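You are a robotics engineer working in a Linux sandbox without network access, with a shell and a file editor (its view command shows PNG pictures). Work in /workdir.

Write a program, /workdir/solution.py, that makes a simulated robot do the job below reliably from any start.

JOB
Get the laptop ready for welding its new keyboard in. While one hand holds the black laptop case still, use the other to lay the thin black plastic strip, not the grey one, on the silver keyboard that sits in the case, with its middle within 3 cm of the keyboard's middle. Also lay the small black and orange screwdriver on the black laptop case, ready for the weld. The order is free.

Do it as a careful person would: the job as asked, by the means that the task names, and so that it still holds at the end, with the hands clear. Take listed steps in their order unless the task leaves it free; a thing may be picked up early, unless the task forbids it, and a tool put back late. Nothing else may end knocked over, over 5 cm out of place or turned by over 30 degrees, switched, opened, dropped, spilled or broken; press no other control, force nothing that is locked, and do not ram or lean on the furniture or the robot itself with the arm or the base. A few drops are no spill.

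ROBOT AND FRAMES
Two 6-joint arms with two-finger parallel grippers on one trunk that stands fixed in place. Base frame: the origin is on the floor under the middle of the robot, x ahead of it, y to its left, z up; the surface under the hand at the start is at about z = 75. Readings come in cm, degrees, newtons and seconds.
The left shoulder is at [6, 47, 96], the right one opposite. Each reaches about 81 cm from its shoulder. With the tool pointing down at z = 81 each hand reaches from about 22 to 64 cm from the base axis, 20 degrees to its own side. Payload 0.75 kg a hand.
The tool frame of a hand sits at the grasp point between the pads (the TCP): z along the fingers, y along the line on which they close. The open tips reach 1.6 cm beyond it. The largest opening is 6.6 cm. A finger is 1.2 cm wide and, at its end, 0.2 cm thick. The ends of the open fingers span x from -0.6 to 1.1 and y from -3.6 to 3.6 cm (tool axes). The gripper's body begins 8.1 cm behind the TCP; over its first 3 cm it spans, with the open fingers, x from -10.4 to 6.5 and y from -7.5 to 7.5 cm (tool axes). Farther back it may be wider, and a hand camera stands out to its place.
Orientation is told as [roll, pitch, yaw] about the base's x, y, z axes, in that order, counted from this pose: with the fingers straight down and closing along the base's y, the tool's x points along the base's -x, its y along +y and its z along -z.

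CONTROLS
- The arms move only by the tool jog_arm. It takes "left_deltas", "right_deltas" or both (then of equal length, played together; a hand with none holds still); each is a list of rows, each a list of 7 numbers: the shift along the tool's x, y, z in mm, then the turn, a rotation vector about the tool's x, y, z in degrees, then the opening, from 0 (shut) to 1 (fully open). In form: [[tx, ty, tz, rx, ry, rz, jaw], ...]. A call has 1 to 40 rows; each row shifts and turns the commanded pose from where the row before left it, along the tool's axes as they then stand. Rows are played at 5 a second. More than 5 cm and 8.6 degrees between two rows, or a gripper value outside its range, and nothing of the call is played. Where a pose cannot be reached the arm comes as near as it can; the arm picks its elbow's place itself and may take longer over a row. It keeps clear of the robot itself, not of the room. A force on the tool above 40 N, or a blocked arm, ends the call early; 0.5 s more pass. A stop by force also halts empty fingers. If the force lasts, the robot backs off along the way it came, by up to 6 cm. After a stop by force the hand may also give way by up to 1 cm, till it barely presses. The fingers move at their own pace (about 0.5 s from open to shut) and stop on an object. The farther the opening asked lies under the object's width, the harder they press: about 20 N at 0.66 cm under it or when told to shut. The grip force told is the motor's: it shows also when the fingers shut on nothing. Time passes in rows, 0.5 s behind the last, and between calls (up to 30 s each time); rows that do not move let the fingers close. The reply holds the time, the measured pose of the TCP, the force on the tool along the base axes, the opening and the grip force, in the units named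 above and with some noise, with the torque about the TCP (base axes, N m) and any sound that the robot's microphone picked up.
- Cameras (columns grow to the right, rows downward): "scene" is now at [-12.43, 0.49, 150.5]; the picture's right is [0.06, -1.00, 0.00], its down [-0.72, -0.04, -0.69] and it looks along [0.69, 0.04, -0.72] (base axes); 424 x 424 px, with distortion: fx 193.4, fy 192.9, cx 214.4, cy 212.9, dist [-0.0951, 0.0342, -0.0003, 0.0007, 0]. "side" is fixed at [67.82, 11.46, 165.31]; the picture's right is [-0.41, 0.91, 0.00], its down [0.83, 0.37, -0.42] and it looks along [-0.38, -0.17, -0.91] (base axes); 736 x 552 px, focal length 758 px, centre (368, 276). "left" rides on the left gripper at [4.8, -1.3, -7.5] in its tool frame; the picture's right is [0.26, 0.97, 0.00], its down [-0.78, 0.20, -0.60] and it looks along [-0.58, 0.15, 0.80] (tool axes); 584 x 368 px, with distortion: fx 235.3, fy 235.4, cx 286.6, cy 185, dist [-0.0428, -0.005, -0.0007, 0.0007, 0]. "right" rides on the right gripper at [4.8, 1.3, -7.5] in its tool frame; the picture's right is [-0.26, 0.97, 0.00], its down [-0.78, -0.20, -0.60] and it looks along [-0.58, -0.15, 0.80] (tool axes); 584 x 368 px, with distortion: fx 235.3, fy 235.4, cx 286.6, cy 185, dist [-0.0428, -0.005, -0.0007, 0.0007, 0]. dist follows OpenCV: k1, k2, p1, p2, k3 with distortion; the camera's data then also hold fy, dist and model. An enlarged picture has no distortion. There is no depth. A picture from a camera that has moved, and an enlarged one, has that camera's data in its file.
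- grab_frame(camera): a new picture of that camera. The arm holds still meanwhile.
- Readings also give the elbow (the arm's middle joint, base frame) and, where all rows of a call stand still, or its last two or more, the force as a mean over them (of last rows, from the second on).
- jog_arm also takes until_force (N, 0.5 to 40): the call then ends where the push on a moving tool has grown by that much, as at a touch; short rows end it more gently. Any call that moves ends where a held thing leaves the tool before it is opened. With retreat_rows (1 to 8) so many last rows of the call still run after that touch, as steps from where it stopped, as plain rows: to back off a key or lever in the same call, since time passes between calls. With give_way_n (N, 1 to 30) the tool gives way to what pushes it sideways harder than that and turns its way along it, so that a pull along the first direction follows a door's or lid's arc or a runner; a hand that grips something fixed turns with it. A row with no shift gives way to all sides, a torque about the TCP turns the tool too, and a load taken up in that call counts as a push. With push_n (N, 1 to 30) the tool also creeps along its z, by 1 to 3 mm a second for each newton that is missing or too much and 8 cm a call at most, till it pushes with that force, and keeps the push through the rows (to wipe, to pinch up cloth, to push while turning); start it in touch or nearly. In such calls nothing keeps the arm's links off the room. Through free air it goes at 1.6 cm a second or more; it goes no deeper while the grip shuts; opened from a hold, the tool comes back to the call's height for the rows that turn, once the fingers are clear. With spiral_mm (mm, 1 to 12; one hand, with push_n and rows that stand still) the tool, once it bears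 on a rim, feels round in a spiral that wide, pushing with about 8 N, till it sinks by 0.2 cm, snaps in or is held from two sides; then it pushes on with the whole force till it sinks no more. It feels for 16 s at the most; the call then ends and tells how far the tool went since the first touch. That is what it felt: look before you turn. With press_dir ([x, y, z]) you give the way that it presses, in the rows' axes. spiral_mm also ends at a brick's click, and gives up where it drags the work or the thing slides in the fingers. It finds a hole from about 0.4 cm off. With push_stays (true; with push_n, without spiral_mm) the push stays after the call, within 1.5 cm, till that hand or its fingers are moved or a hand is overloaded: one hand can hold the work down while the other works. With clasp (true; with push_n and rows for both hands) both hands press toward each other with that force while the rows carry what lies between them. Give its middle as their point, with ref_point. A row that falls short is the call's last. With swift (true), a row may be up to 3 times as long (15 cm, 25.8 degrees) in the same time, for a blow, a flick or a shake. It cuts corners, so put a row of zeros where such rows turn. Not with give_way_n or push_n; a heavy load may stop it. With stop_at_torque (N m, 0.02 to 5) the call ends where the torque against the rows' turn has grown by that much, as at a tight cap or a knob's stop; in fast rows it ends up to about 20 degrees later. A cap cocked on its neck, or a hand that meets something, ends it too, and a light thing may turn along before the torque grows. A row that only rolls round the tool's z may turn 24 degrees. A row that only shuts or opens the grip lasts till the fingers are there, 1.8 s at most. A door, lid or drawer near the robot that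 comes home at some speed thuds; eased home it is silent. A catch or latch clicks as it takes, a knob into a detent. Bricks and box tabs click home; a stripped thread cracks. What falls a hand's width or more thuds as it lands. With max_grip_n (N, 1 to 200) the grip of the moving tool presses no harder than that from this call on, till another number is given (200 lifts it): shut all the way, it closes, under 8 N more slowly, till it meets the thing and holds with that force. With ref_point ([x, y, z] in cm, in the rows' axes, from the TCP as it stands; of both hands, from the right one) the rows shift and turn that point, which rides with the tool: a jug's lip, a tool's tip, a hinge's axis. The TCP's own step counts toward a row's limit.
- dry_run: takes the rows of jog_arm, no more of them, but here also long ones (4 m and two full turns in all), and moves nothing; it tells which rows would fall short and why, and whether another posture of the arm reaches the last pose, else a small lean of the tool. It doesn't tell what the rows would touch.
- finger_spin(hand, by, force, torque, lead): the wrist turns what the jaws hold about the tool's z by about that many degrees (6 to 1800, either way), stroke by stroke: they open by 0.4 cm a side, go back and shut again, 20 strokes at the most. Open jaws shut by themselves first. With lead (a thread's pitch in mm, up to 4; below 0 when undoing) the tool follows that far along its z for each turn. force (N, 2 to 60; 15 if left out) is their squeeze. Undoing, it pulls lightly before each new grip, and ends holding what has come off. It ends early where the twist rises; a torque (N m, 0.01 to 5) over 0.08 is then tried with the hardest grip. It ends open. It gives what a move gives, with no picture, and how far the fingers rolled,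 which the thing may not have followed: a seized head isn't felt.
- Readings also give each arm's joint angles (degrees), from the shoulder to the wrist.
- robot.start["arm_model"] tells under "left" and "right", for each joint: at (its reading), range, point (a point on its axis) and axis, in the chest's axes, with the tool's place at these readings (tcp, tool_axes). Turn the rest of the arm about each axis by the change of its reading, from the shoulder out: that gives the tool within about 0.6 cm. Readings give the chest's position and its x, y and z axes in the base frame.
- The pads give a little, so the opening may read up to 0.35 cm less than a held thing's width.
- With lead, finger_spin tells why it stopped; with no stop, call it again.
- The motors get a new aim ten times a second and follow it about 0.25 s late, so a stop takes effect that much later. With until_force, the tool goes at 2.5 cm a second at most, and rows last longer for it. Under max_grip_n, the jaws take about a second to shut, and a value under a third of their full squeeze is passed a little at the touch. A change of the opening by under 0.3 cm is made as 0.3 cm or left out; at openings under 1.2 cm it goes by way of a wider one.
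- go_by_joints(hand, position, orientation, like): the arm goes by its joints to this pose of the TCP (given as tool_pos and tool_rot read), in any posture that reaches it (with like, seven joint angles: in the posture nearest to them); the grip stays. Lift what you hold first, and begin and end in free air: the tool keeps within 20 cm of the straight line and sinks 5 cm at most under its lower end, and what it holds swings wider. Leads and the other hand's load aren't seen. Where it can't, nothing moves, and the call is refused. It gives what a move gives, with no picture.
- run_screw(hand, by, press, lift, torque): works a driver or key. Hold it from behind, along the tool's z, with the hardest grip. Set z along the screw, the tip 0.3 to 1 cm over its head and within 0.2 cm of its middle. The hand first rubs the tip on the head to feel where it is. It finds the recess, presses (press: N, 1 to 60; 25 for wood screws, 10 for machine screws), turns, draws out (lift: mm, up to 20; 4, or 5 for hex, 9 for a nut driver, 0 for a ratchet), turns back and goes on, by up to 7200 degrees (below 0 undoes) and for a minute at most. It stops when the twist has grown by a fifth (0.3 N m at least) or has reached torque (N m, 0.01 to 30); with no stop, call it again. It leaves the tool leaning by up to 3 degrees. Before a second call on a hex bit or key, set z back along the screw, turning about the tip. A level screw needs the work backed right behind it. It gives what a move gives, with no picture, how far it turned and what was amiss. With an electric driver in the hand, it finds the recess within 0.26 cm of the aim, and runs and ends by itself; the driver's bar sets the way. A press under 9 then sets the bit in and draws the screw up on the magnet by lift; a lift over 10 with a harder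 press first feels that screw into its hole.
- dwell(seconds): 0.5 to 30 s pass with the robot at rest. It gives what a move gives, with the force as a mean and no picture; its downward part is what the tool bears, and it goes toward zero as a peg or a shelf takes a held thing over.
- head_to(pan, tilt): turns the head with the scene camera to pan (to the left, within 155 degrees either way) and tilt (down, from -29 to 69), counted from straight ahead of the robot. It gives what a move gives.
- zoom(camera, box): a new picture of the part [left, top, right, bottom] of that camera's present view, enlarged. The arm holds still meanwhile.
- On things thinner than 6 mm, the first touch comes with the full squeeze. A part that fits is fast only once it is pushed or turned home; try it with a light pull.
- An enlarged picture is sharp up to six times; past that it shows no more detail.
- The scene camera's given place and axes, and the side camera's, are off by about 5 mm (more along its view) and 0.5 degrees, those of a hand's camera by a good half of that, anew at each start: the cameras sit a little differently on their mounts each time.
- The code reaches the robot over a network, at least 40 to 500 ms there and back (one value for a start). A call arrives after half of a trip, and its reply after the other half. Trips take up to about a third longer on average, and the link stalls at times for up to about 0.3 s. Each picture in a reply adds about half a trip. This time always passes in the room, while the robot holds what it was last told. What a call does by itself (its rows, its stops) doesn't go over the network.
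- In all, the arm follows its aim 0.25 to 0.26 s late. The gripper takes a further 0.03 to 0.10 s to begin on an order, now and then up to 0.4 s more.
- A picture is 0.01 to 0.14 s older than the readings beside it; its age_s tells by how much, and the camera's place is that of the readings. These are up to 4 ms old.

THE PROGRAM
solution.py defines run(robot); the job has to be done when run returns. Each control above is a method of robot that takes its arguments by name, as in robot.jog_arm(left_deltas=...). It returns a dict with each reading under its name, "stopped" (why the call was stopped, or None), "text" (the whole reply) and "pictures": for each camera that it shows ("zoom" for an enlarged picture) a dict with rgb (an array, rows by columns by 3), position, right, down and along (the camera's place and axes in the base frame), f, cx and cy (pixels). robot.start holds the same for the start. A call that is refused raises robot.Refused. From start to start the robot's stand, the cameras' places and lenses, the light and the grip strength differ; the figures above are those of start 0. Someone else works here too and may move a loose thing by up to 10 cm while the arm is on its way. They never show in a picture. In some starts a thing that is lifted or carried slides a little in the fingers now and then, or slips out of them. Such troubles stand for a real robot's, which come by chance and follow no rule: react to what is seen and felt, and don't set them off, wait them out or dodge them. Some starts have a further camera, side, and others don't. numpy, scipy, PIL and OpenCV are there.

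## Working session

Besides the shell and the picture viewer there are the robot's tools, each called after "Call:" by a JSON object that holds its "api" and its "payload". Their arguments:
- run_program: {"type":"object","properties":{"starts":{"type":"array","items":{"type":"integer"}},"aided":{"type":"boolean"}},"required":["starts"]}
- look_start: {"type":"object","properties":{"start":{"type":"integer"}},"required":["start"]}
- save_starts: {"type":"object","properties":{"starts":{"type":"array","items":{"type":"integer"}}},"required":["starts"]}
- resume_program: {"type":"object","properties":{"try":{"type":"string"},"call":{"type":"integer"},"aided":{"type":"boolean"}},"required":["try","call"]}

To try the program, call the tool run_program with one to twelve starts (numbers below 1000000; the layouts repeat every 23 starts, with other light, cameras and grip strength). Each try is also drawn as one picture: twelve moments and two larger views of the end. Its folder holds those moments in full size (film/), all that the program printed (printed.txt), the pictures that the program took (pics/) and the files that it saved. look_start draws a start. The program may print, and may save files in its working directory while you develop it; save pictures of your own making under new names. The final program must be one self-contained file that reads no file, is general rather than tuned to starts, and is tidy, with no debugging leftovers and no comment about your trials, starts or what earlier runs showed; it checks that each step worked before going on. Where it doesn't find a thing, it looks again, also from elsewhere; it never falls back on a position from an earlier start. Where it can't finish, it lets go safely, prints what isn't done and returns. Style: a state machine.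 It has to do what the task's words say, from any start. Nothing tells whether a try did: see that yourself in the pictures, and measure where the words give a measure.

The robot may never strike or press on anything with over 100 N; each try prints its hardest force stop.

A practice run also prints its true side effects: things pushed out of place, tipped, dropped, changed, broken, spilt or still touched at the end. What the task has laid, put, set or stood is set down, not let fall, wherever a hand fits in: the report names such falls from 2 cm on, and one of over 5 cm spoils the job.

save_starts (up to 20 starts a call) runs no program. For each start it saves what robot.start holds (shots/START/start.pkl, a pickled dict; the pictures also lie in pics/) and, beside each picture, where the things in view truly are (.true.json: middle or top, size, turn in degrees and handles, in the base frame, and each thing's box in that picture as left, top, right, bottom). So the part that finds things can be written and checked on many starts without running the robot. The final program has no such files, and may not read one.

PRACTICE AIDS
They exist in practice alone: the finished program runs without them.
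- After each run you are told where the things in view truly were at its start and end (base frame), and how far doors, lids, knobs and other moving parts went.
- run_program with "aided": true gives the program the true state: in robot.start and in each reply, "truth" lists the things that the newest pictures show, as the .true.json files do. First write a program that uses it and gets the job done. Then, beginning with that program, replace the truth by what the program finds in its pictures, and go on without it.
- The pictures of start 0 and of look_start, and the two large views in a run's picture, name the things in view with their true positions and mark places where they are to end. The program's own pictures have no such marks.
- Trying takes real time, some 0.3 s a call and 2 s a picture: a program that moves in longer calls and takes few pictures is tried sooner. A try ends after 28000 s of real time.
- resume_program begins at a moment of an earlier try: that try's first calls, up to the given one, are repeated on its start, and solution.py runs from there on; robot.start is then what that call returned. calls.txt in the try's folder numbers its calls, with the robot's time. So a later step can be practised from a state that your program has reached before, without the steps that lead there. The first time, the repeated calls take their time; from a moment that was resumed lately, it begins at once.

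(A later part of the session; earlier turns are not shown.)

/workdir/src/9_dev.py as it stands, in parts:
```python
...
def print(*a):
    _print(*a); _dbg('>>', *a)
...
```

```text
truly, at the start (base frame, cm): black plastic strip middle [47.2, 6.8, 75.7], turned -106.0 degrees; laptop top case middle [32.1, 4.0, 75.6], turned -90.0 degrees; new laptop keyboard middle [35.2, 4.3, 75.6], turned -90.0 degrees; small screwdriver middle [56.1, -9.5, 76.7], turned 84.0 degrees; keyboard flat lead middle [31.7, -10.4, 77.8], turned to -0.1 degrees (shut -25.0, open 150.0); keyboard flat lead end middle [37.0, -8.6, 78.3], turned to -0.0 degrees (shut -25.0, open 150.0); pliers middle [29.9, -22.2, 75.8], turned -178.0 degrees; green soldering iron middle [31.1, 30.0, 76.3], turned -72.0 degrees; steel bracket middle [43.5, 29.2, 75.1], turned -90.0 degrees; second parts box lid middle [53.0, 16.6, 75.9], turned to -0.0 degrees (shut 0.0, open 186.0); first parts box lid middle [53.0, 21.1, 75.9], turned to -0.0 degrees (shut 0.0, open 186.0); silicone repair mat middle [40.7, 3.3, 75.4], turned -90.0 degrees; steel pry tool middle [45.4, 0.6, 75.4], turned -92.0 degrees; grey plastic strip middle [53.2, 5.8, 75.6], turned -97.0 degrees; tweezers arm middle [52.0, -4.6, 76.1], turned to -0.0 degrees (shut 0.0, open 3.0); steel tweezers middle [52.0, -5.1, 75.6], turned -94.0 degrees
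truly, at the end (base frame, cm): black plastic strip middle [35.3, 4.4, 75.9], turned -90.0 degrees; laptop top case middle [32.2, 4.1, 75.6], turned -90.0 degrees; new laptop keyboard middle [35.3, 4.4, 75.6], turned -90.0 degrees; small screwdriver middle [24.9, 8.8, 76.5], turned 89.0 degrees; green soldering iron middle [31.1, 30.0, 76.3], turned -72.0 degrees; pliers middle [29.9, -22.2, 75.8], turned -178.0 degrees; thermometer switch middle [36.2, -50.3, 78.1], turned to -12.0 degrees (shut -12.0, open 12.0); steel bracket middle [43.5, 29.2, 75.1], turned -90.0 degrees; old laptop keyboard middle [46.0, -33.1, 75.3], turned 2.0 degrees; tip thermometer middle [41.0, -48.0, 76.6], turned -90.0 degrees; keyboard flat lead middle [31.9, -10.3, 77.6], turned to -3.1 degrees (shut -25.0, open 150.0); small wooden brush middle [51.0, -33.0, 75.9], turned -165.0 degrees; big flat screwdriver middle [26.7, -61.4, 76.2], turned -90.0 degrees; keyboard flat lead end middle [37.2, -8.5, 77.9], turned to -0.8 degrees (shut -25.0, open 150.0); first parts box lid middle [53.1, 21.1, 75.9], turned to -0.0 degrees (shut 0.0, open 186.0); sponge middle [55.0, -46.0, 76.6]
truly, parts that move: keyboard flat lead turns from -25 (shut) to 150 (open) degrees: -0.1 at the start, -3.1 to -0.1 on the way, -3.1 at the end; keyboard flat lead end turns from -25 (shut) to 150 (open) degrees: -0 at the start, -0.8 to -0 on the way, -0.8 at the end; second parts box lid turns from 0 (shut) to 186 (open) degrees: -0 at the start, -0 to -0 on the way, -0 at the end; first parts box lid turns from 0 (shut) to 186 (open) degrees: -0 at the start, -0 to -0 on the way, -0 at the end; tweezers arm turns from 0 (shut) to 3 (open) degrees: -0 at the start, -0 to -0 on the way, -0 at the end; thermometer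 switch turns from -12 (shut) to 12 (open) degrees: -12 at the start, -12 to -12 on the way, -12 at the end; third parts box lid turns from 0 (shut) to 186 (open) degrees: 185.8 at the start, 185.8 to 185.8 on the way, 185.8 at the end
The left hand goes for the black strip.
The right hand goes for the screwdriver.
Done: the strip lies on the keyboard and the screwdriver on the case.

start 147: the program ran to its end; ended at 123 s after 54 calls; force stops 0; side effects: none; picture: runs/029_start147/film.png
truly, at the start (base frame, cm): black plastic strip middle [52.2, 6.8, 75.7], turned -106.0 degrees; laptop top case middle [37.1, 4.0, 75.6], turned -90.0 degrees; new laptop keyboard middle [40.2, 4.3, 75.6], turned -90.0 degrees; small screwdriver middle [61.1, -9.5, 76.7], turned 84.0 degrees; keyboard flat lead middle [36.7, -10.4, 77.8], turned to -0.1 degrees (shut -25.0, open 150.0); keyboard flat lead end middle [42.0, -8.6, 78.3], turned to -0.0 degrees (shut -25.0, open 150.0); pliers middle [34.9, -22.2, 75.8], turned -178.0 degrees; green soldering iron middle [36.1, 30.0, 76.3], turned -72.0 degrees; silicone repair mat middle [45.7, 3.3, 75.4], turned -90.0 degrees; steel bracket middle [48.5, 29.2, 75.1], turned -90.0 degrees; steel pry tool middle [50.4, 0.6, 75.4], turned -92.0 degrees; second parts box lid middle [58.0, 16.6, 75.9], turned to -0.0 degrees (shut 0.0, open 186.0); first parts box lid middle [58.0, 21.1, 75.9], turned to -0.0 degrees (shut 0.0, open 186.0); grey plastic strip middle [58.2, 5.8, 75.6], turned -97.0 degrees; old laptop keyboard middle [51.0, -33.1, 75.3], turned 2.0 degrees; small wooden brush middle [56.0, -33.0, 75.9], turned -165.0 degrees
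truly, at the end (base frame, cm): black plastic strip middle [39.9, 4.6, 75.9], turned -90.0 degrees; laptop top case middle [37.1, 4.1, 75.6], turned -90.0 degrees; new laptop keyboard middle [40.2, 4.4, 75.6], turned -90.0 degrees; small screwdriver middle [30.8, 9.4, 76.4], turned 91.0 degrees; green soldering iron middle [36.1, 30.0, 76.3], turned -72.0 degrees; pliers middle [34.9, -22.2, 75.8], turned -178.0 degrees; thermometer switch middle [41.2, -50.3, 78.1], turned to -12.0 degrees (shut -12.0, open 12.0); steel bracket middle [48.5, 29.2, 75.1], turned -90.0 degrees; tip thermometer middle [46.0, -48.0, 76.6], turned -90.0 degrees; keyboard flat lead middle [36.9, -10.3, 77.6], turned to -3.1 degrees (shut -25.0, open 150.0); old laptop keyboard middle [51.0, -33.1, 75.3], turned 2.0 degrees; big flat screwdriver middle [31.7, -61.4, 76.2], turned -90.0 degrees; keyboard flat lead end middle [42.1, -8.5, 77.9], turned to -0.8 degrees (shut -25.0, open 150.0); small wooden brush middle [56.0, -33.0, 75.9], turned -165.0 degrees; first parts box lid middle [58.1, 21.1, 75.9], turned to -0.0 degrees (shut 0.0, open 186.0); sponge middle [60.0, -46.0, 76.6]
truly, parts that move: keyboard flat lead turns from -25 (shut) to 150 (open) degrees: -0.1 at the start, -3.1 to -0.1 on the way, -3.1 at the end; keyboard flat lead end turns from -25 (shut) to 150 (open) degrees: -0 at the start, -0.8 to -0 on the way, -0.8 at the end; second parts box lid turns from 0 (shut) to 186 (open) degrees: -0 at the start, -0 to -0 on the way, -0 at the end; first parts box lid turns from 0 (shut) to 186 (open) degrees: -0 at the start, -0 to -0 on the way, -0 at the end; tweezers arm turns from 0 (shut) to 3 (open) degrees: -0 at the start, -0 to -0 on the way, -0 at the end; thermometer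 switch turns from -12 (shut) to 12 (open) degrees: -12 at the start, -12 to -12 on the way, -12 at the end; third parts box lid turns from 0 (shut) to 186 (open) degrees: 185.6 at the start, 185.6 to 185.8 on the way, 185.8 at the end
The left hand goes for the black strip.
The right hand goes for the screwdriver.
Done: the strip lies on the keyboard and the screwdriver on the case.

start 148: the program ran to its end; ended at 124 s after 53 calls; force stops 0; side effects: none; picture: runs/029_start148/film.png
truly, at the start (base frame, cm): black plastic strip middle [47.2, 11.9, 75.7], turned -106.0 degrees; laptop top case middle [32.1, 9.0, 75.6], turned -90.0 degrees; new laptop keyboard middle [35.2, 9.3, 75.6], turned -90.0 degrees; small screwdriver middle [56.1, -4.5, 76.7], turned 84.0 degrees; steel bracket middle [43.5, 34.2, 75.1], turned -90.0 degrees; green soldering iron middle [31.1, 35.0, 76.3], turned -72.0 degrees; keyboard flat lead end middle [37.0, -3.5, 78.3], turned to -0.0 degrees (shut -25.0, open 150.0); keyboard flat lead middle [31.7, -5.3, 77.8], turned to -0.1 degrees (shut -25.0, open 150.0); first parts box lid middle [53.0, 26.1, 75.9], turned to -0.0 degrees (shut 0.0, open 186.0); second parts box lid middle [53.0, 21.6, 75.9], turned to -0.0 degrees (shut 0.0, open 186.0); soldering iron stand middle [58.0, 36.1, 79.7], turned -117.0 degrees; pliers middle [29.9, -17.2, 75.8], turned -178.0 degrees; third parts box lid middle [60.0, 17.5, 75.5], turned to 185.6 degrees (shut 0.0, open 186.0); steel pry tool middle [45.4, 5.6, 75.4], turned -92.0 degrees; tweezers arm middle [52.0, 0.4, 76.1], turned to -0.0 degrees (shut 0.0, open 3.0); grey plastic strip middle [53.2, 10.9, 75.6], turned -97.0 degrees
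truly, at the end (base frame, cm): black plastic strip middle [34.9, 9.0, 75.9], turned -90.0 degrees; laptop top case middle [32.1, 9.1, 75.6], turned -90.0 degrees; new laptop keyboard middle [35.2, 9.4, 75.6], turned -90.0 degrees; small screwdriver middle [25.3, 13.1, 76.5], turned 89.0 degrees; green soldering iron middle [31.1, 35.0, 76.3], turned -72.0 degrees; thermometer switch middle [36.2, -45.3, 78.1], turned to -12.0 degrees (shut -12.0, open 12.0); tip thermometer middle [41.0, -43.0, 76.6], turned -90.0 degrees; pliers middle [29.9, -17.2, 75.8], turned -178.0 degrees; steel bracket middle [43.5, 34.2, 75.1], turned -90.0 degrees; old laptop keyboard middle [46.0, -28.1, 75.3], turned 2.0 degrees; big flat screwdriver middle [26.7, -56.4, 76.2], turned -90.0 degrees; small wooden brush middle [51.0, -28.0, 75.9], turned -165.0 degrees; first parts box lid middle [53.1, 26.2, 75.9], turned to -0.0 degrees (shut 0.0, open 186.0); keyboard flat lead middle [31.9, -5.3, 77.6], turned to -3.2 degrees (shut -25.0, open 150.0); sponge middle [55.0, -41.0, 76.6]; second parts box lid middle [53.1, 21.6, 75.9], turned to -0.0 degrees (shut 0.0, open 186.0)
truly, parts that move: keyboard flat lead end turns from -25 (shut) to 150 (open) degrees: -0 at the start, -0.8 to -0 on the way, -0.8 at the end; keyboard flat lead turns from -25 (shut) to 150 (open) degrees: -0.1 at the start, -3.2 to -0.1 on the way, -3.2 at the end; first parts box lid turns from 0 (shut) to 186 (open) degrees: -0 at the start, -0 to -0 on the way, -0 at the end; second parts box lid turns from 0 (shut) to 186 (open) degrees: -0 at the start, -0 to -0 on the way, -0 at the end; third parts box lid turns from 0 (shut) to 186 (open) degrees: 185.6 at the start, 185.6 to 185.8 on the way, 185.8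 at the end; tweezers arm turns from 0 (shut) to 3 (open) degrees: -0 at the start, -0 to -0 on the way, -0 at the end; thermometer switch turns from -12 (shut) to 12 (open) degrees: -12 at the start, -12 to -12 on the way, -12 at the end
The left hand goes for the black strip.
The right hand goes for the screwdriver.
Done: the strip lies on the keyboard and the screwdriver on the case.

start 149: the program ran to its end; ended at 122 s after 55 calls; force stops 0; side effects: none; picture: runs/029_start149/film.png
truly, at the start (base frame, cm): black plastic strip middle [47.2, 6.8, 75.7], turned -106.0 degrees; laptop top case middle [32.1, 4.0, 75.6], turned -90.0 degrees; new laptop keyboard middle [35.2, 4.3, 75.6], turned -90.0 degrees; small screwdriver middle [56.1, -9.5, 76.7], turned 84.0 degrees; steel bracket middle [43.5, 29.2, 75.1], turned -90.0 degrees; green soldering iron middle [31.1, 30.0, 76.3], turned -72.0 degrees; first parts box lid middle [53.0, 21.1, 75.9], turned to -0.0 degrees (shut 0.0, open 186.0); second parts box lid middle [53.0, 16.6, 75.9], turned to -0.0 degrees (shut 0.0, open 186.0); keyboard flat lead middle [31.7, -10.4, 77.8], turned to -0.1 degrees (shut -25.0, open 150.0); keyboard flat lead end middle [37.0, -8.6, 78.3], turned to -0.0 degrees (shut -25.0, open 150.0); pliers middle [29.9, -22.2, 75.8], turned -178.0 degrees; silicone repair mat middle [40.7, 3.3, 75.4], turned -90.0 degrees; grey plastic strip middle [53.2, 5.8, 75.6], turned -97.0 degrees; soldering iron stand middle [58.0, 31.1, 79.7], turned -117.0 degrees; steel pry tool middle [45.4, 0.6, 75.4], turned -92.0 degrees; third parts box lid middle [60.0, 12.5, 75.5], turned to 185.6 degrees (shut 0.0, open 186.0)
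truly, at the end (base frame, cm): black plastic strip middle [34.8, 4.2, 75.9], turned -90.0 degrees; laptop top case middle [32.1, 4.1, 75.6], turned -90.0 degrees; new laptop keyboard middle [35.2, 4.4, 75.6], turned -90.0 degrees; small screwdriver middle [25.6, 8.7, 76.5], turned 92.0 degrees; green soldering iron middle [31.1, 30.0, 76.3], turned -72.0 degrees; pliers middle [29.9, -22.2, 75.8], turned -178.0 degrees; thermometer switch middle [36.2, -50.3, 78.1], turned to -12.0 degrees (shut -12.0, open 12.0); steel bracket middle [43.5, 29.2, 75.1], turned -90.0 degrees; old laptop keyboard middle [46.0, -33.1, 75.3], turned 2.0 degrees; tip thermometer middle [41.0, -48.0, 76.6], turned -90.0 degrees; small wooden brush middle [51.0, -33.0, 75.9], turned -165.0 degrees; keyboard flat lead middle [31.8, -10.3, 77.6], turned to -3.0 degrees (shut -25.0, open 150.0); big flat screwdriver middle [26.7, -61.4, 76.2], turned -90.0 degrees; keyboard flat lead end middle [37.1, -8.5, 77.9], turned to -0.8 degrees (shut -25.0, open 150.0); first parts box lid middle [53.1, 21.1, 75.9], turned to -0.0 degrees (shut 0.0, open 186.0); sponge middle [55.0, -46.0, 76.6]
truly, parts that move: first parts box lid turns from 0 (shut) to 186 (open) degrees: -0 at the start, -0 to -0 on the way, -0 at the end; second parts box lid turns from 0 (shut) to 186 (open) degrees: -0 at the start, -0 to -0 on the way, -0 at the end; keyboard flat lead turns from -25 (shut) to 150 (open) degrees: -0.1 at the start, -3 to -0.1 on the way, -3 at the end; keyboard flat lead end turns from -25 (shut) to 150 (open) degrees: -0 at the start, -0.8 to -0 on the way, -0.8 at the end; third parts box lid turns from 0 (shut) to 186 (open) degrees: 185.6 at the start, 185.6 to 185.8 on the way, 185.8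 at the end; tweezers arm turns from 0 (shut) to 3 (open) degrees: -0 at the start, -0 to -0 on the way, -0 at the end; thermometer switch turns from -12 (shut) to 12 (open) degrees: -12 at the start, -12 to -12 on the way, -12 at the end
The left hand goes for the black strip.
The right hand goes for the screwdriver.
Done: the strip lies on the keyboard and the screwdriver on the case.

start 150: the program ran to its end; ended at 191 s after 96 calls; force stops 0; side effects: none; picture: runs/029_start150/film.png
truly, at the start (base frame, cm): black plastic strip middle [47.2, 11.9, 75.7], turned -106.0 degrees; laptop top case middle [32.1, 9.0, 75.6], turned -90.0 degrees; new laptop keyboard middle [35.2, 9.3, 75.6], turned -90.0 degrees; small screwdriver middle [56.1, -4.5, 76.7], turned 84.0 degrees; green soldering iron middle [31.1, 35.0, 76.3], turned -72.0 degrees; steel bracket middle [43.5, 34.2, 75.1], turned -90.0 degrees; silicone repair mat middle [40.7, 8.3, 75.4], turned -90.0 degrees; second parts box lid middle [53.0, 21.6, 75.9], turned to -0.0 degrees (shut 0.0, open 186.0); keyboard flat lead middle [31.7, -5.3, 77.8], turned to -0.1 degrees (shut -25.0, open 150.0); first parts box lid middle [53.0, 26.1, 75.9], turned to -0.0 degrees (shut 0.0, open 186.0); keyboard flat lead end middle [37.0, -3.5, 78.3], turned to -0.0 degrees (shut -25.0, open 150.0); steel pry tool middle [45.4, 5.6, 75.4], turned -92.0 degrees; grey plastic strip middle [53.2, 10.9, 75.6], turned -97.0 degrees; pliers middle [29.9, -17.2, 75.8], turned -178.0 degrees; third parts box lid middle [60.0, 17.5, 75.5], turned to 185.6 degrees (shut 0.0, open 186.0); soldering iron stand middle [58.0, 36.1, 79.7], turned -117.0 degrees
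truly, at the end (base frame, cm): black plastic strip middle [34.6, 9.6, 75.9], turned -91.0 degrees; laptop top case middle [32.2, 9.2, 75.6], turned -90.0 degrees; new laptop keyboard middle [35.3, 9.5, 75.6], turned -90.0 degrees; small screwdriver middle [24.5, 14.1, 76.4], turned 100.0 degrees; green soldering iron middle [31.1, 35.0, 76.3], turned -72.0 degrees; tip thermometer middle [41.0, -43.0, 76.6], turned -90.0 degrees; pliers middle [29.9, -17.2, 75.8], turned -178.0 degrees; steel bracket middle [43.5, 34.2, 75.1], turned -90.0 degrees; old laptop keyboard middle [46.0, -28.1, 75.3], turned 2.0 degrees; big flat screwdriver middle [26.7, -56.4, 76.2], turned -90.0 degrees; small wooden brush middle [51.0, -28.0, 75.9], turned -165.0 degrees; first parts box lid middle [53.1, 26.2, 75.9], turned to -0.0 degrees (shut 0.0, open 186.0); keyboard flat lead middle [32.1, -5.2, 77.5], turned to -5.0 degrees (shut -25.0, open 150.0); sponge middle [55.0, -41.0, 76.6]; second parts box lid middle [53.1, 21.7, 75.9], turned to -0.0 degrees (shut 0.0, open 186.0); silicone repair mat middle [40.8, 8.4, 75.4], turned -90.0 degrees
truly, parts that move: second parts box lid turns from 0 (shut) to 186 (open) degrees: -0 at the start, -0 to -0 on the way, -0 at the end; keyboard flat lead turns from -25 (shut) to 150 (open) degrees: -0.1 at the start, -5 to -0.1 on the way, -5 at the end; first parts box lid turns from 0 (shut) to 186 (open) degrees: -0 at the start, -0 to -0 on the way, -0 at the end; keyboard flat lead end turns from -25 (shut) to 150 (open) degrees: -0 at the start, -1.3 to -0 on the way, -1.3 at the end; third parts box lid turns from 0 (shut) to 186 (open) degrees: 185.6 at the start, 185.6 to 185.8 on the way, 185.8 at the end; tweezers arm turns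 from 0 (shut) to 3 (open) degrees: -0 at the start, -0 to -0 on the way, -0 at the end; thermometer switch turns from -12 (shut) to 12 (open) degrees: -12 at the start, -12 to -12 on the way, -12 at the end
The left hand goes for the black strip.
ALIGN: the black strip is not where it was seen
The left hand goes for the black strip.
The fingers missed the black strip and try another point.
The right hand goes for the screwdriver.
Done: the strip lies on the keyboard and the screwdriver on the case.

start 151: the program ran to its end; ended at 129 s after 54 calls; force stops 0; side effects: none; picture: runs/029_start151/film.png
truly, at the start (base frame, cm): black plastic strip middle [47.2, 6.8, 75.7], turned -106.0 degrees; laptop top case middle [32.1, 4.0, 75.6], turned -90.0 degrees; new laptop keyboard middle [35.2, 4.3, 75.6], turned -90.0 degrees; small screwdriver middle [56.1, -9.5, 76.7], turned 84.0 degrees; keyboard flat lead end middle [37.0, -8.6, 78.3], turned to -0.0 degrees (shut -25.0, open 150.0); keyboard flat lead middle [31.7, -10.4, 77.8], turned to -0.1 degrees (shut -25.0, open 150.0); pliers middle [29.9, -22.2, 75.8], turned -178.0 degrees; green soldering iron middle [31.1, 30.0, 76.3], turned -72.0 degrees; steel bracket middle [43.5, 29.2, 75.1], turned -90.0 degrees; steel pry tool middle [45.4, 0.6, 75.4], turned -92.0 degrees; silicone repair mat middle [40.7, 3.3, 75.4], turned -90.0 degrees; first parts box lid middle [53.0, 21.1, 75.9], turned to -0.0 degrees (shut 0.0, open 186.0); tweezers arm middle [52.0, -4.6, 76.1], turned to -0.0 degrees (shut 0.0, open 3.0); second parts box lid middle [53.0, 16.6, 75.9], turned to -0.0 degrees (shut 0.0, open 186.0); steel tweezers middle [52.0, -5.1, 75.6], turned -94.0 degrees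; grey plastic strip middle [53.2, 5.8, 75.6], turned -97.0 degrees
truly, at the end (base frame, cm): black plastic strip middle [34.7, 4.1, 75.9], turned -88.0 degrees; laptop top case middle [32.1, 4.1, 75.6], turned -90.0 degrees; new laptop keyboard middle [35.2, 4.4, 75.6], turned -90.0 degrees; small screwdriver middle [24.8, 8.8, 76.5], turned 93.0 degrees; green soldering iron middle [31.1, 30.0, 76.3], turned -72.0 degrees; pliers middle [29.9, -22.2, 75.8], turned -178.0 degrees; steel bracket middle [43.5, 29.2, 75.1], turned -90.0 degrees; old laptop keyboard middle [46.0, -33.1, 75.3], turned 2.0 degrees; tip thermometer middle [41.0, -48.0, 76.6], turned -90.0 degrees; keyboard flat lead middle [31.9, -10.3, 77.6], turned to -3.3 degrees (shut -25.0, open 150.0); small wooden brush middle [51.0, -33.0, 75.9], turned -165.0 degrees; big flat screwdriver middle [26.7, -61.4, 76.2], turned -90.0 degrees; keyboard flat lead end middle [37.1, -8.5, 77.8], turned to -0.8 degrees (shut -25.0, open 150.0); first parts box lid middle [53.1, 21.1, 75.9], turned to -0.0 degrees (shut 0.0, open 186.0); sponge middle [55.0, -46.0, 76.6]; second parts box lid middle [53.1, 16.6, 75.9], turned to -0.0 degrees (shut 0.0, open 186.0)
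truly, parts that move: keyboard flat lead end turns from -25 (shut) to 150 (open) degrees: -0 at the start, -0.8 to -0 on the way, -0.8 at the end; keyboard flat lead turns from -25 (shut) to 150 (open) degrees: -0.1 at the start, -3.3 to -0.1 on the way, -3.3 at the end; first parts box lid turns from 0 (shut) to 186 (open) degrees: -0 at the start, -0 to -0 on the way, -0 at the end; tweezers arm turns from 0 (shut) to 3 (open) degrees: -0 at the start, -0 to -0 on the way, -0 at the end; second parts box lid turns from 0 (shut) to 186 (open) degrees: -0 at the start, -0 to -0 on the way, -0 at the end; thermometer switch turns from -12 (shut) to 12 (open) degrees: -12 at the start, -12 to -12 on the way, -12 at the end; third parts box lid turns from 0 (shut) to 186 (open) degrees: 185.8 at the start, 185.8 to 185.8 on the way, 185.8 at the end
The left hand goes for the black strip.
The right hand goes for the screwdriver.
Done: the strip lies on the keyboard and the screwdriver on the case.
```

View /workdir/runs/029_start141/film.png

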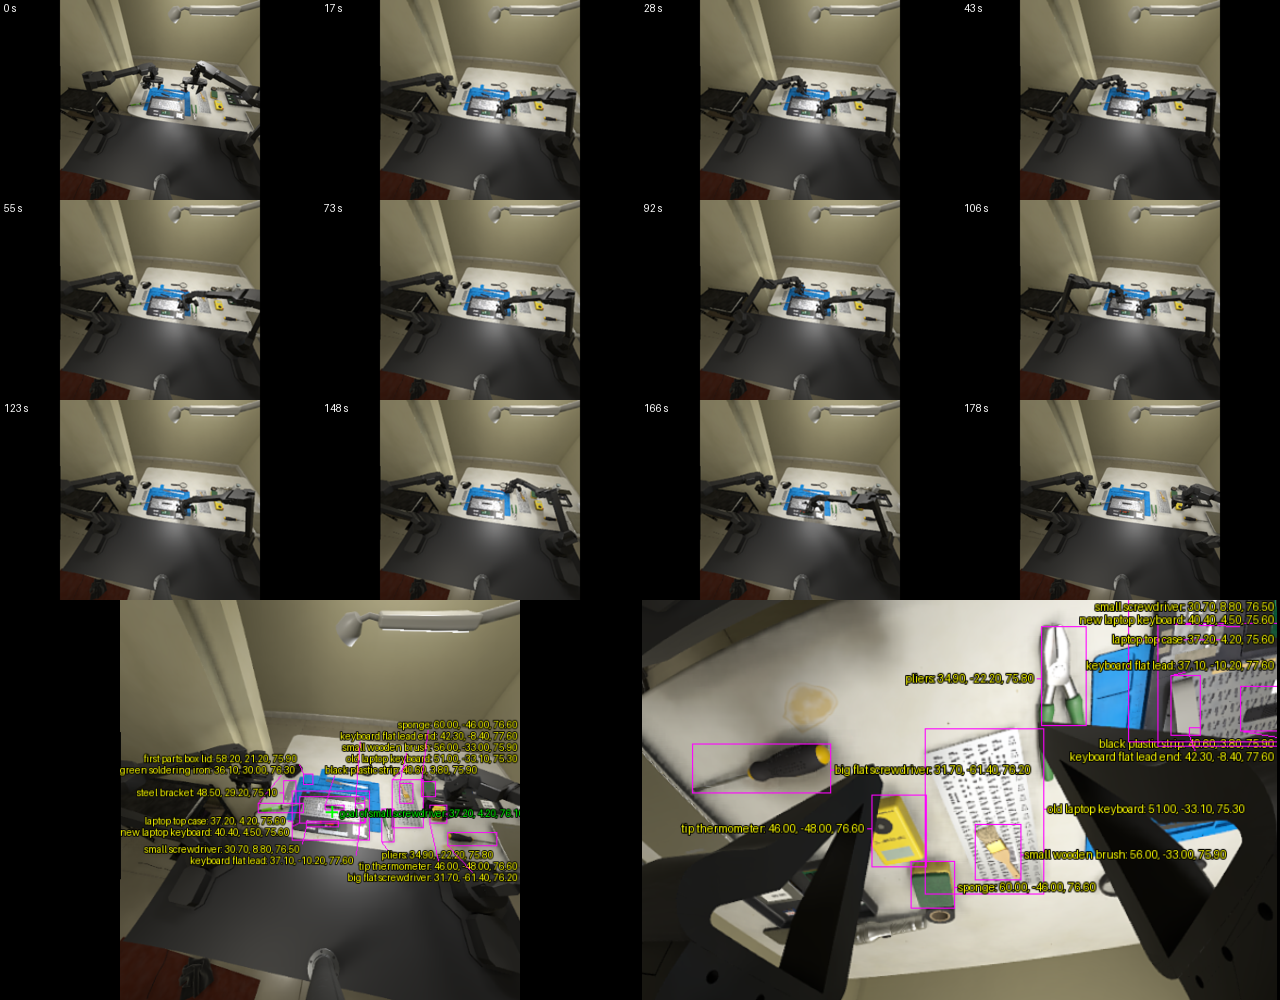

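View /workdir/runs/029_start150/film.png

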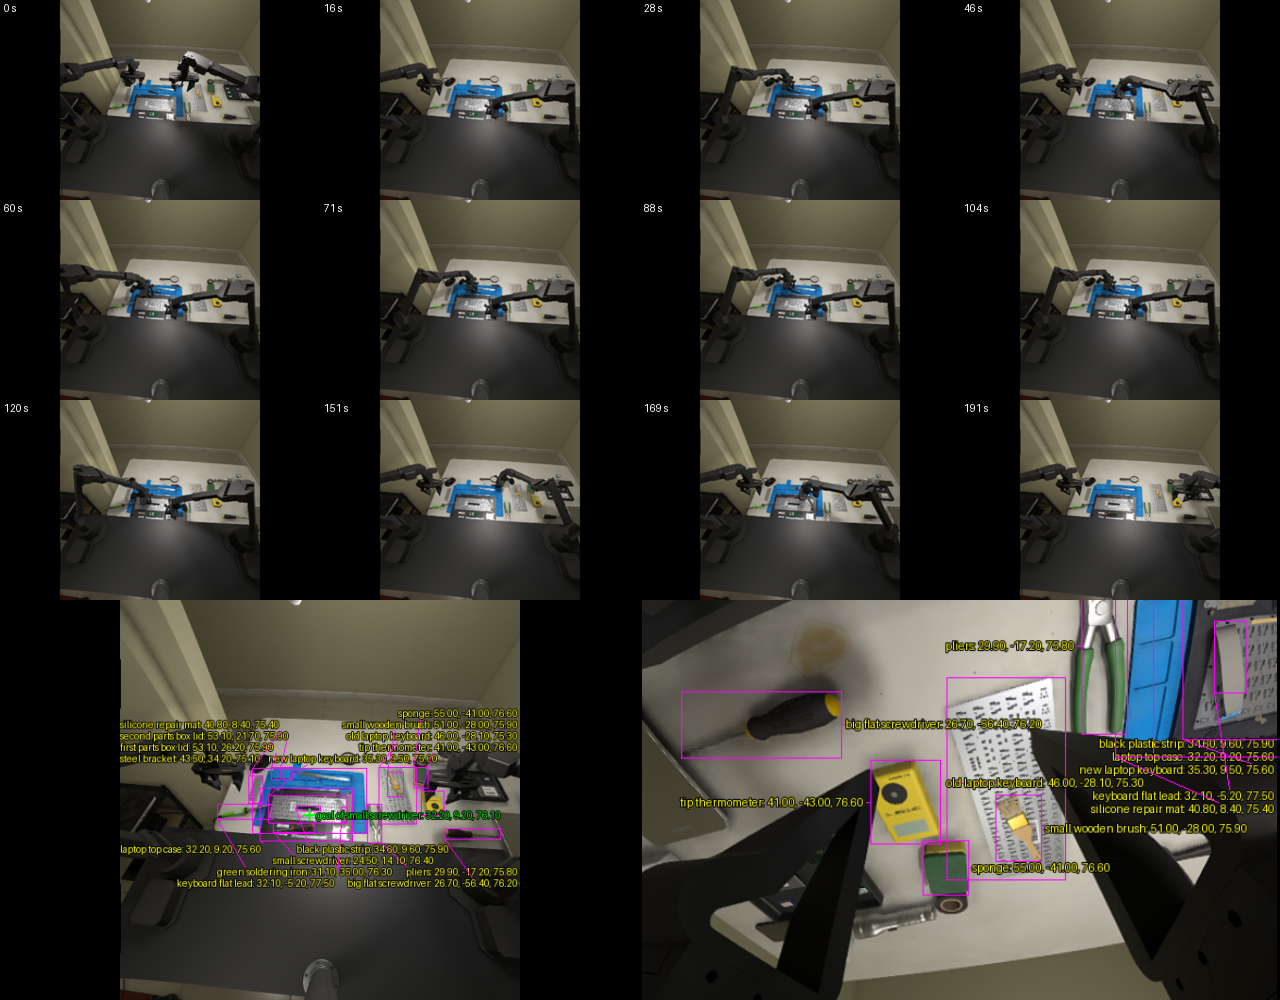

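```bash
cd /workdir && ls runs/029_start141 runs/029_start141/pics runs/029_start150/pics && cut -c1-170 runs/029_start141/calls.txt | head -90
```

```text
runs/029_start141:
calls.txt
film
film.png
pics
printed.txt
solution.py

runs/029_start141/pics:
000_left.json
000_left.png
000_right.json
000_right.png
000_scene.json
000_scene.png
000_side.json
000_side.png
003_zoom.json
003_zoom.png
006_right.json
006_right.png
012_zoom.json
012_zoom.png
015_left.json
015_left.png
017_left.json
017_left.png
020_left.json
020_left.png
036_zoom.json
036_zoom.png
039_right.json
039_right.png
045_zoom.json
045_zoom.png
048_left.json
048_left.png
050_left.json
050_left.png
053_left.json
053_left.png
055_left.json
055_left.png
075_zoom.json
075_zoom.png
078_right.json
078_right.png
080_right.json
080_right.png
082_right.json
082_right.png
101_zoom.json
101_zoom.png

runs/029_start150/pics:
000_left.json
000_left.png
000_right.json
000_right.png
000_scene.json
000_scene.png
000_side.json
000_side.png
003_zoom.json
003_zoom.png
006_right.json
006_right.png
012_zoom.json
012_zoom.png
015_left.json
015_left.png
017_left.json
017_left.png
020_left.json
020_left.png
027_zoom.json
027_zoom.png
030_right.json
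030_right.png
036_zoom.json
036_zoom.png
039_left.json
039_left.png
041_left.json
041_left.png
044_left.json
044_left.png
053_left.json
053_left.png
056_left.json
056_left.png
058_left.json
058_left.png
060_left.json
060_left.png
062_left.json
062_left.png
065_left.json
065_left.png
084_zoom.json
084_zoom.png
087_right.json
087_right.png
089_right.json
089_right.png
091_right.json
091_right.png
119_zoom.json
119_zoom.png
1 1.8 s jog_arm
2 3.9 s jog_arm
3 4.1 s zoom
4 10.0 s jog_arm
5 10.1 s grab_frame
6 12.8 s jog_arm
7 14.4 s jog_arm
8 16.7 s jog_arm
9 18.9 s jog_arm
10 19.1 s zoom
11 23.3 s jog_arm
12 23.4 s grab_frame
13 26.1 s jog_arm
14 26.2 s grab_frame
15 28.5 s jog_arm
16 28.6 s grab_frame
17 33.3 s jog_arm
18 37.6 s jog_arm
19 40.8 s jog_arm
20 42.8 s jog_arm
21 44.7 s jog_arm
22 46.5 s jog_arm
23 48.4 s jog_arm
24 49.4 s jog_arm
25 52.7 s jog_arm
26 55.0 s jog_arm
27 58.4 s jog_arm
28 58.6 s zoom
29 65.7 s jog_arm
30 65.8 s grab_frame
31 68.8 s jog_arm
32 70.4 s jog_arm
33 72.7 s jog_arm
34 74.9 s jog_arm
35 75.0 s zoom
36 79.3 s jog_arm
37 79.5 s grab_frame
38 82.7 s jog_arm
39 82.8 s grab_frame
40 85.3 s jog_arm
41 85.5 s grab_frame
42 87.2 s jog_arm
43 87.3 s grab_frame
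44 92.4 s jog_arm
45 96.6 s jog_arm
46 99.8 s jog_arm
47 101.6 s jog_arm
48 103.5 s jog_arm
49 105.0 s jog_arm
50 106.4 s jog_arm
51 110.7 s jog_arm
52 115.0 s jog_arm
53 117.2 s jog_arm
54 119.5 s jog_arm
55 123.4 s jog_arm
56 125.8 s jog_arm
57 129.3 s jog_arm
58 129.4 s zoom
59 136.7 s jog_arm
60 136.8 s grab_frame
61 141.2 s jog_arm
62 141.3 s grab_frame
63 143.6 s jog_arm
64 143.7 s grab_frame
65 148.5 s jog_arm
66 152.7 s jog_arm
67 153.6 s jog_arm
68 154.4 s jog_arm
69 155.2 s jog_arm
70 157.3 s jog_arm
71 158.3 s jog_arm
72 162.0 s jog_arm
73 164.7 s jog_arm
74 166.2 s jog_arm
75 170.4 s jog_arm
76 171.8 s jog_arm
77 174.1 s jog_arm
78 178.0 s jog_arm
79 178.1 s zoom
```

```bash
cd /workdir && python - <<'E'
import glob,cv2,numpy as np
def tile(p,t,s=(400,400)):
    im=cv2.resize(cv2.imread(p),s,interpolation=cv2.INTER_AREA); cv2.putText(im,t,(5,22),0,0.7,(0,255,255),2); return im
ends=[]
for s in range(140,152):
    z=sorted(glob.glob(f'runs/029_start{s}/pics/*_zoom.png'))
    ends.append(tile(z[-1],f'{s} end'))
cv2.imwrite('ends029.png',np.vstack([np.hstack(ends[i:i+4]) for i in (0,4,8)]))
rows=[]
for s in (141,143,150):
    z=sorted(glob.glob(f'runs/029_start{s}/pics/*_zoom.png'))
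    rows.append(np.hstack([tile(p,f'{s} {p.split("/")[-1][:3]}',(480,480)) for p in z[:3]]))
cv2.imwrite('trouble029.png',np.vstack(rows))
E
```

```text
(no output)
```

View /workdir/ends029.png

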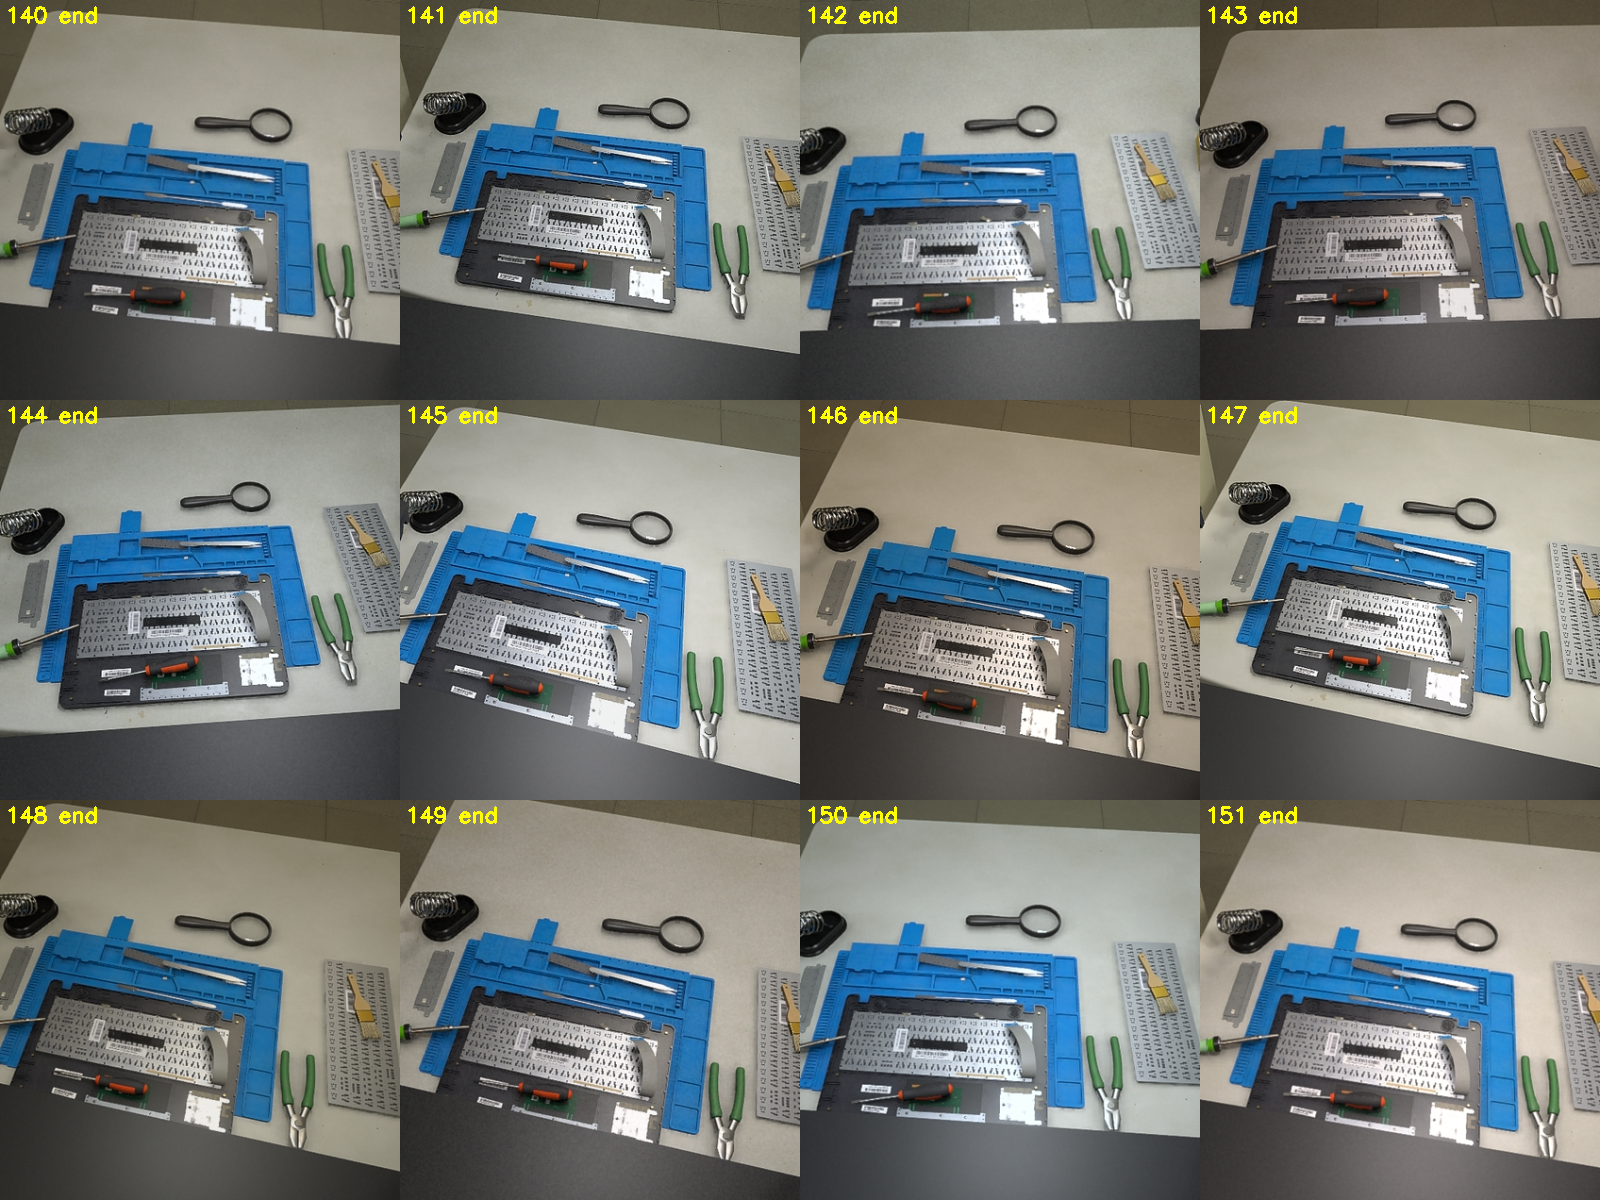

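View /workdir/trouble029.png

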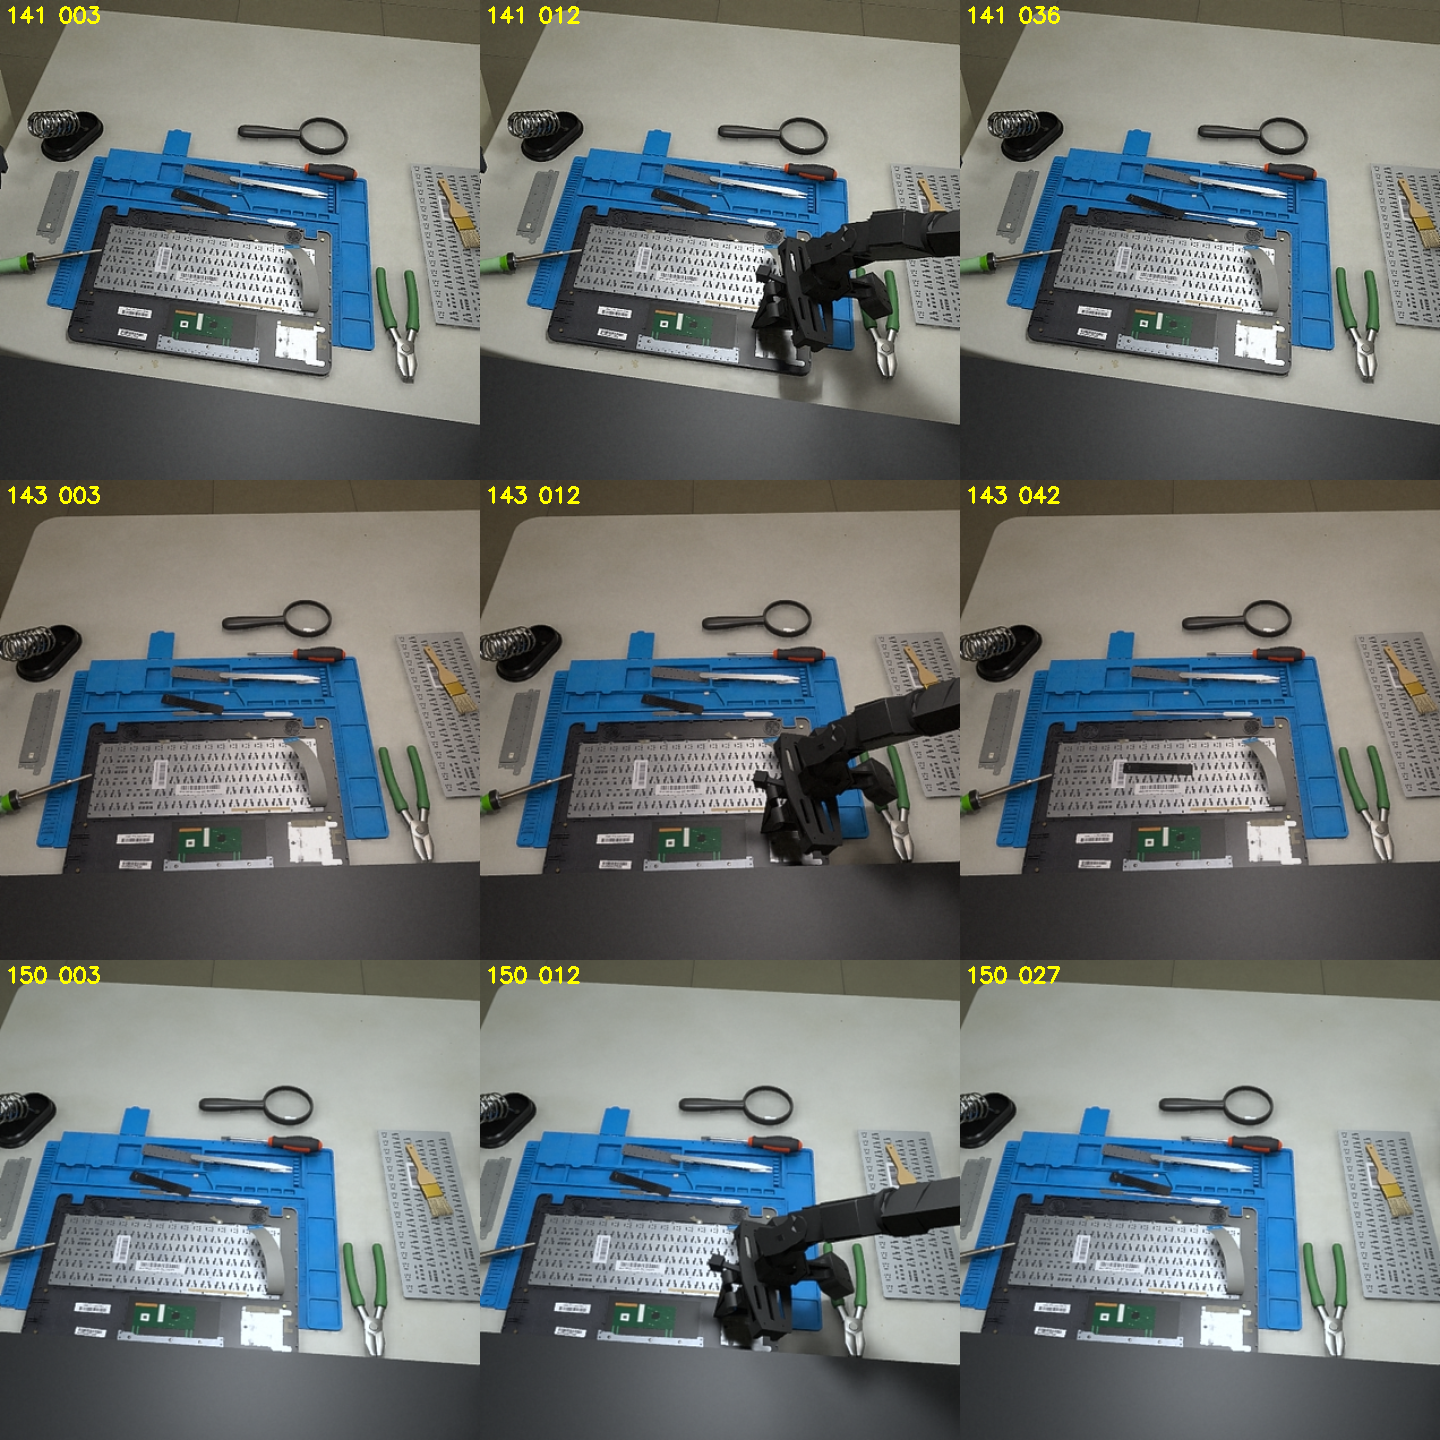

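```bash
cd /workdir && python - <<'E'
import cv2,numpy as np
ns=['015','017','020','041','044','053']
ims=[]
for n in ns:
    im=cv2.imread(f'runs/029_start150/pics/{n}_left.png'); cv2.putText(im,n,(5,22),0,0.7,(0,255,255),2); ims.append(im)
cv2.imwrite('hand150.png',np.vstack([np.hstack(ims[:3]),np.hstack(ims[3:])]))
import math
R={140:((34.9,4.6),(35.2,4.4)),141:((40.6,3.8),(40.4,4.5)),142:((34.8,9.2),(35.2,9.5)),143:((34.9,4.2),(35.3,4.6)),144:((39.9,4.5),(40.2,4.4)),145:((35.0,10.0),(35.2,9.5)),146:((35.3,4.4),(35.3,4.4)),147:((39.9,4.6),(40.2,4.4)),148:((34.9,9.0),(35.2,9.4)),149:((34.8,4.2),(35.2,4.4)),150:((34.6,9.6),(35.3,9.5)),151:((34.7,4.1),(35.2,4.4))}
print({k:round(math.dist(*v),2) for k,v in R.items()})
E
cmp solution.py runs/029_start150/solution.py && echo "tested file = solution.py"
```

```text
{140: 0.36, 141: 0.73, 142: 0.5, 143: 0.57, 144: 0.32, 145: 0.54, 146: 0.0, 147: 0.36, 148: 0.5, 149: 0.45, 150: 0.71, 151: 0.58}
tested file = solution.py
```

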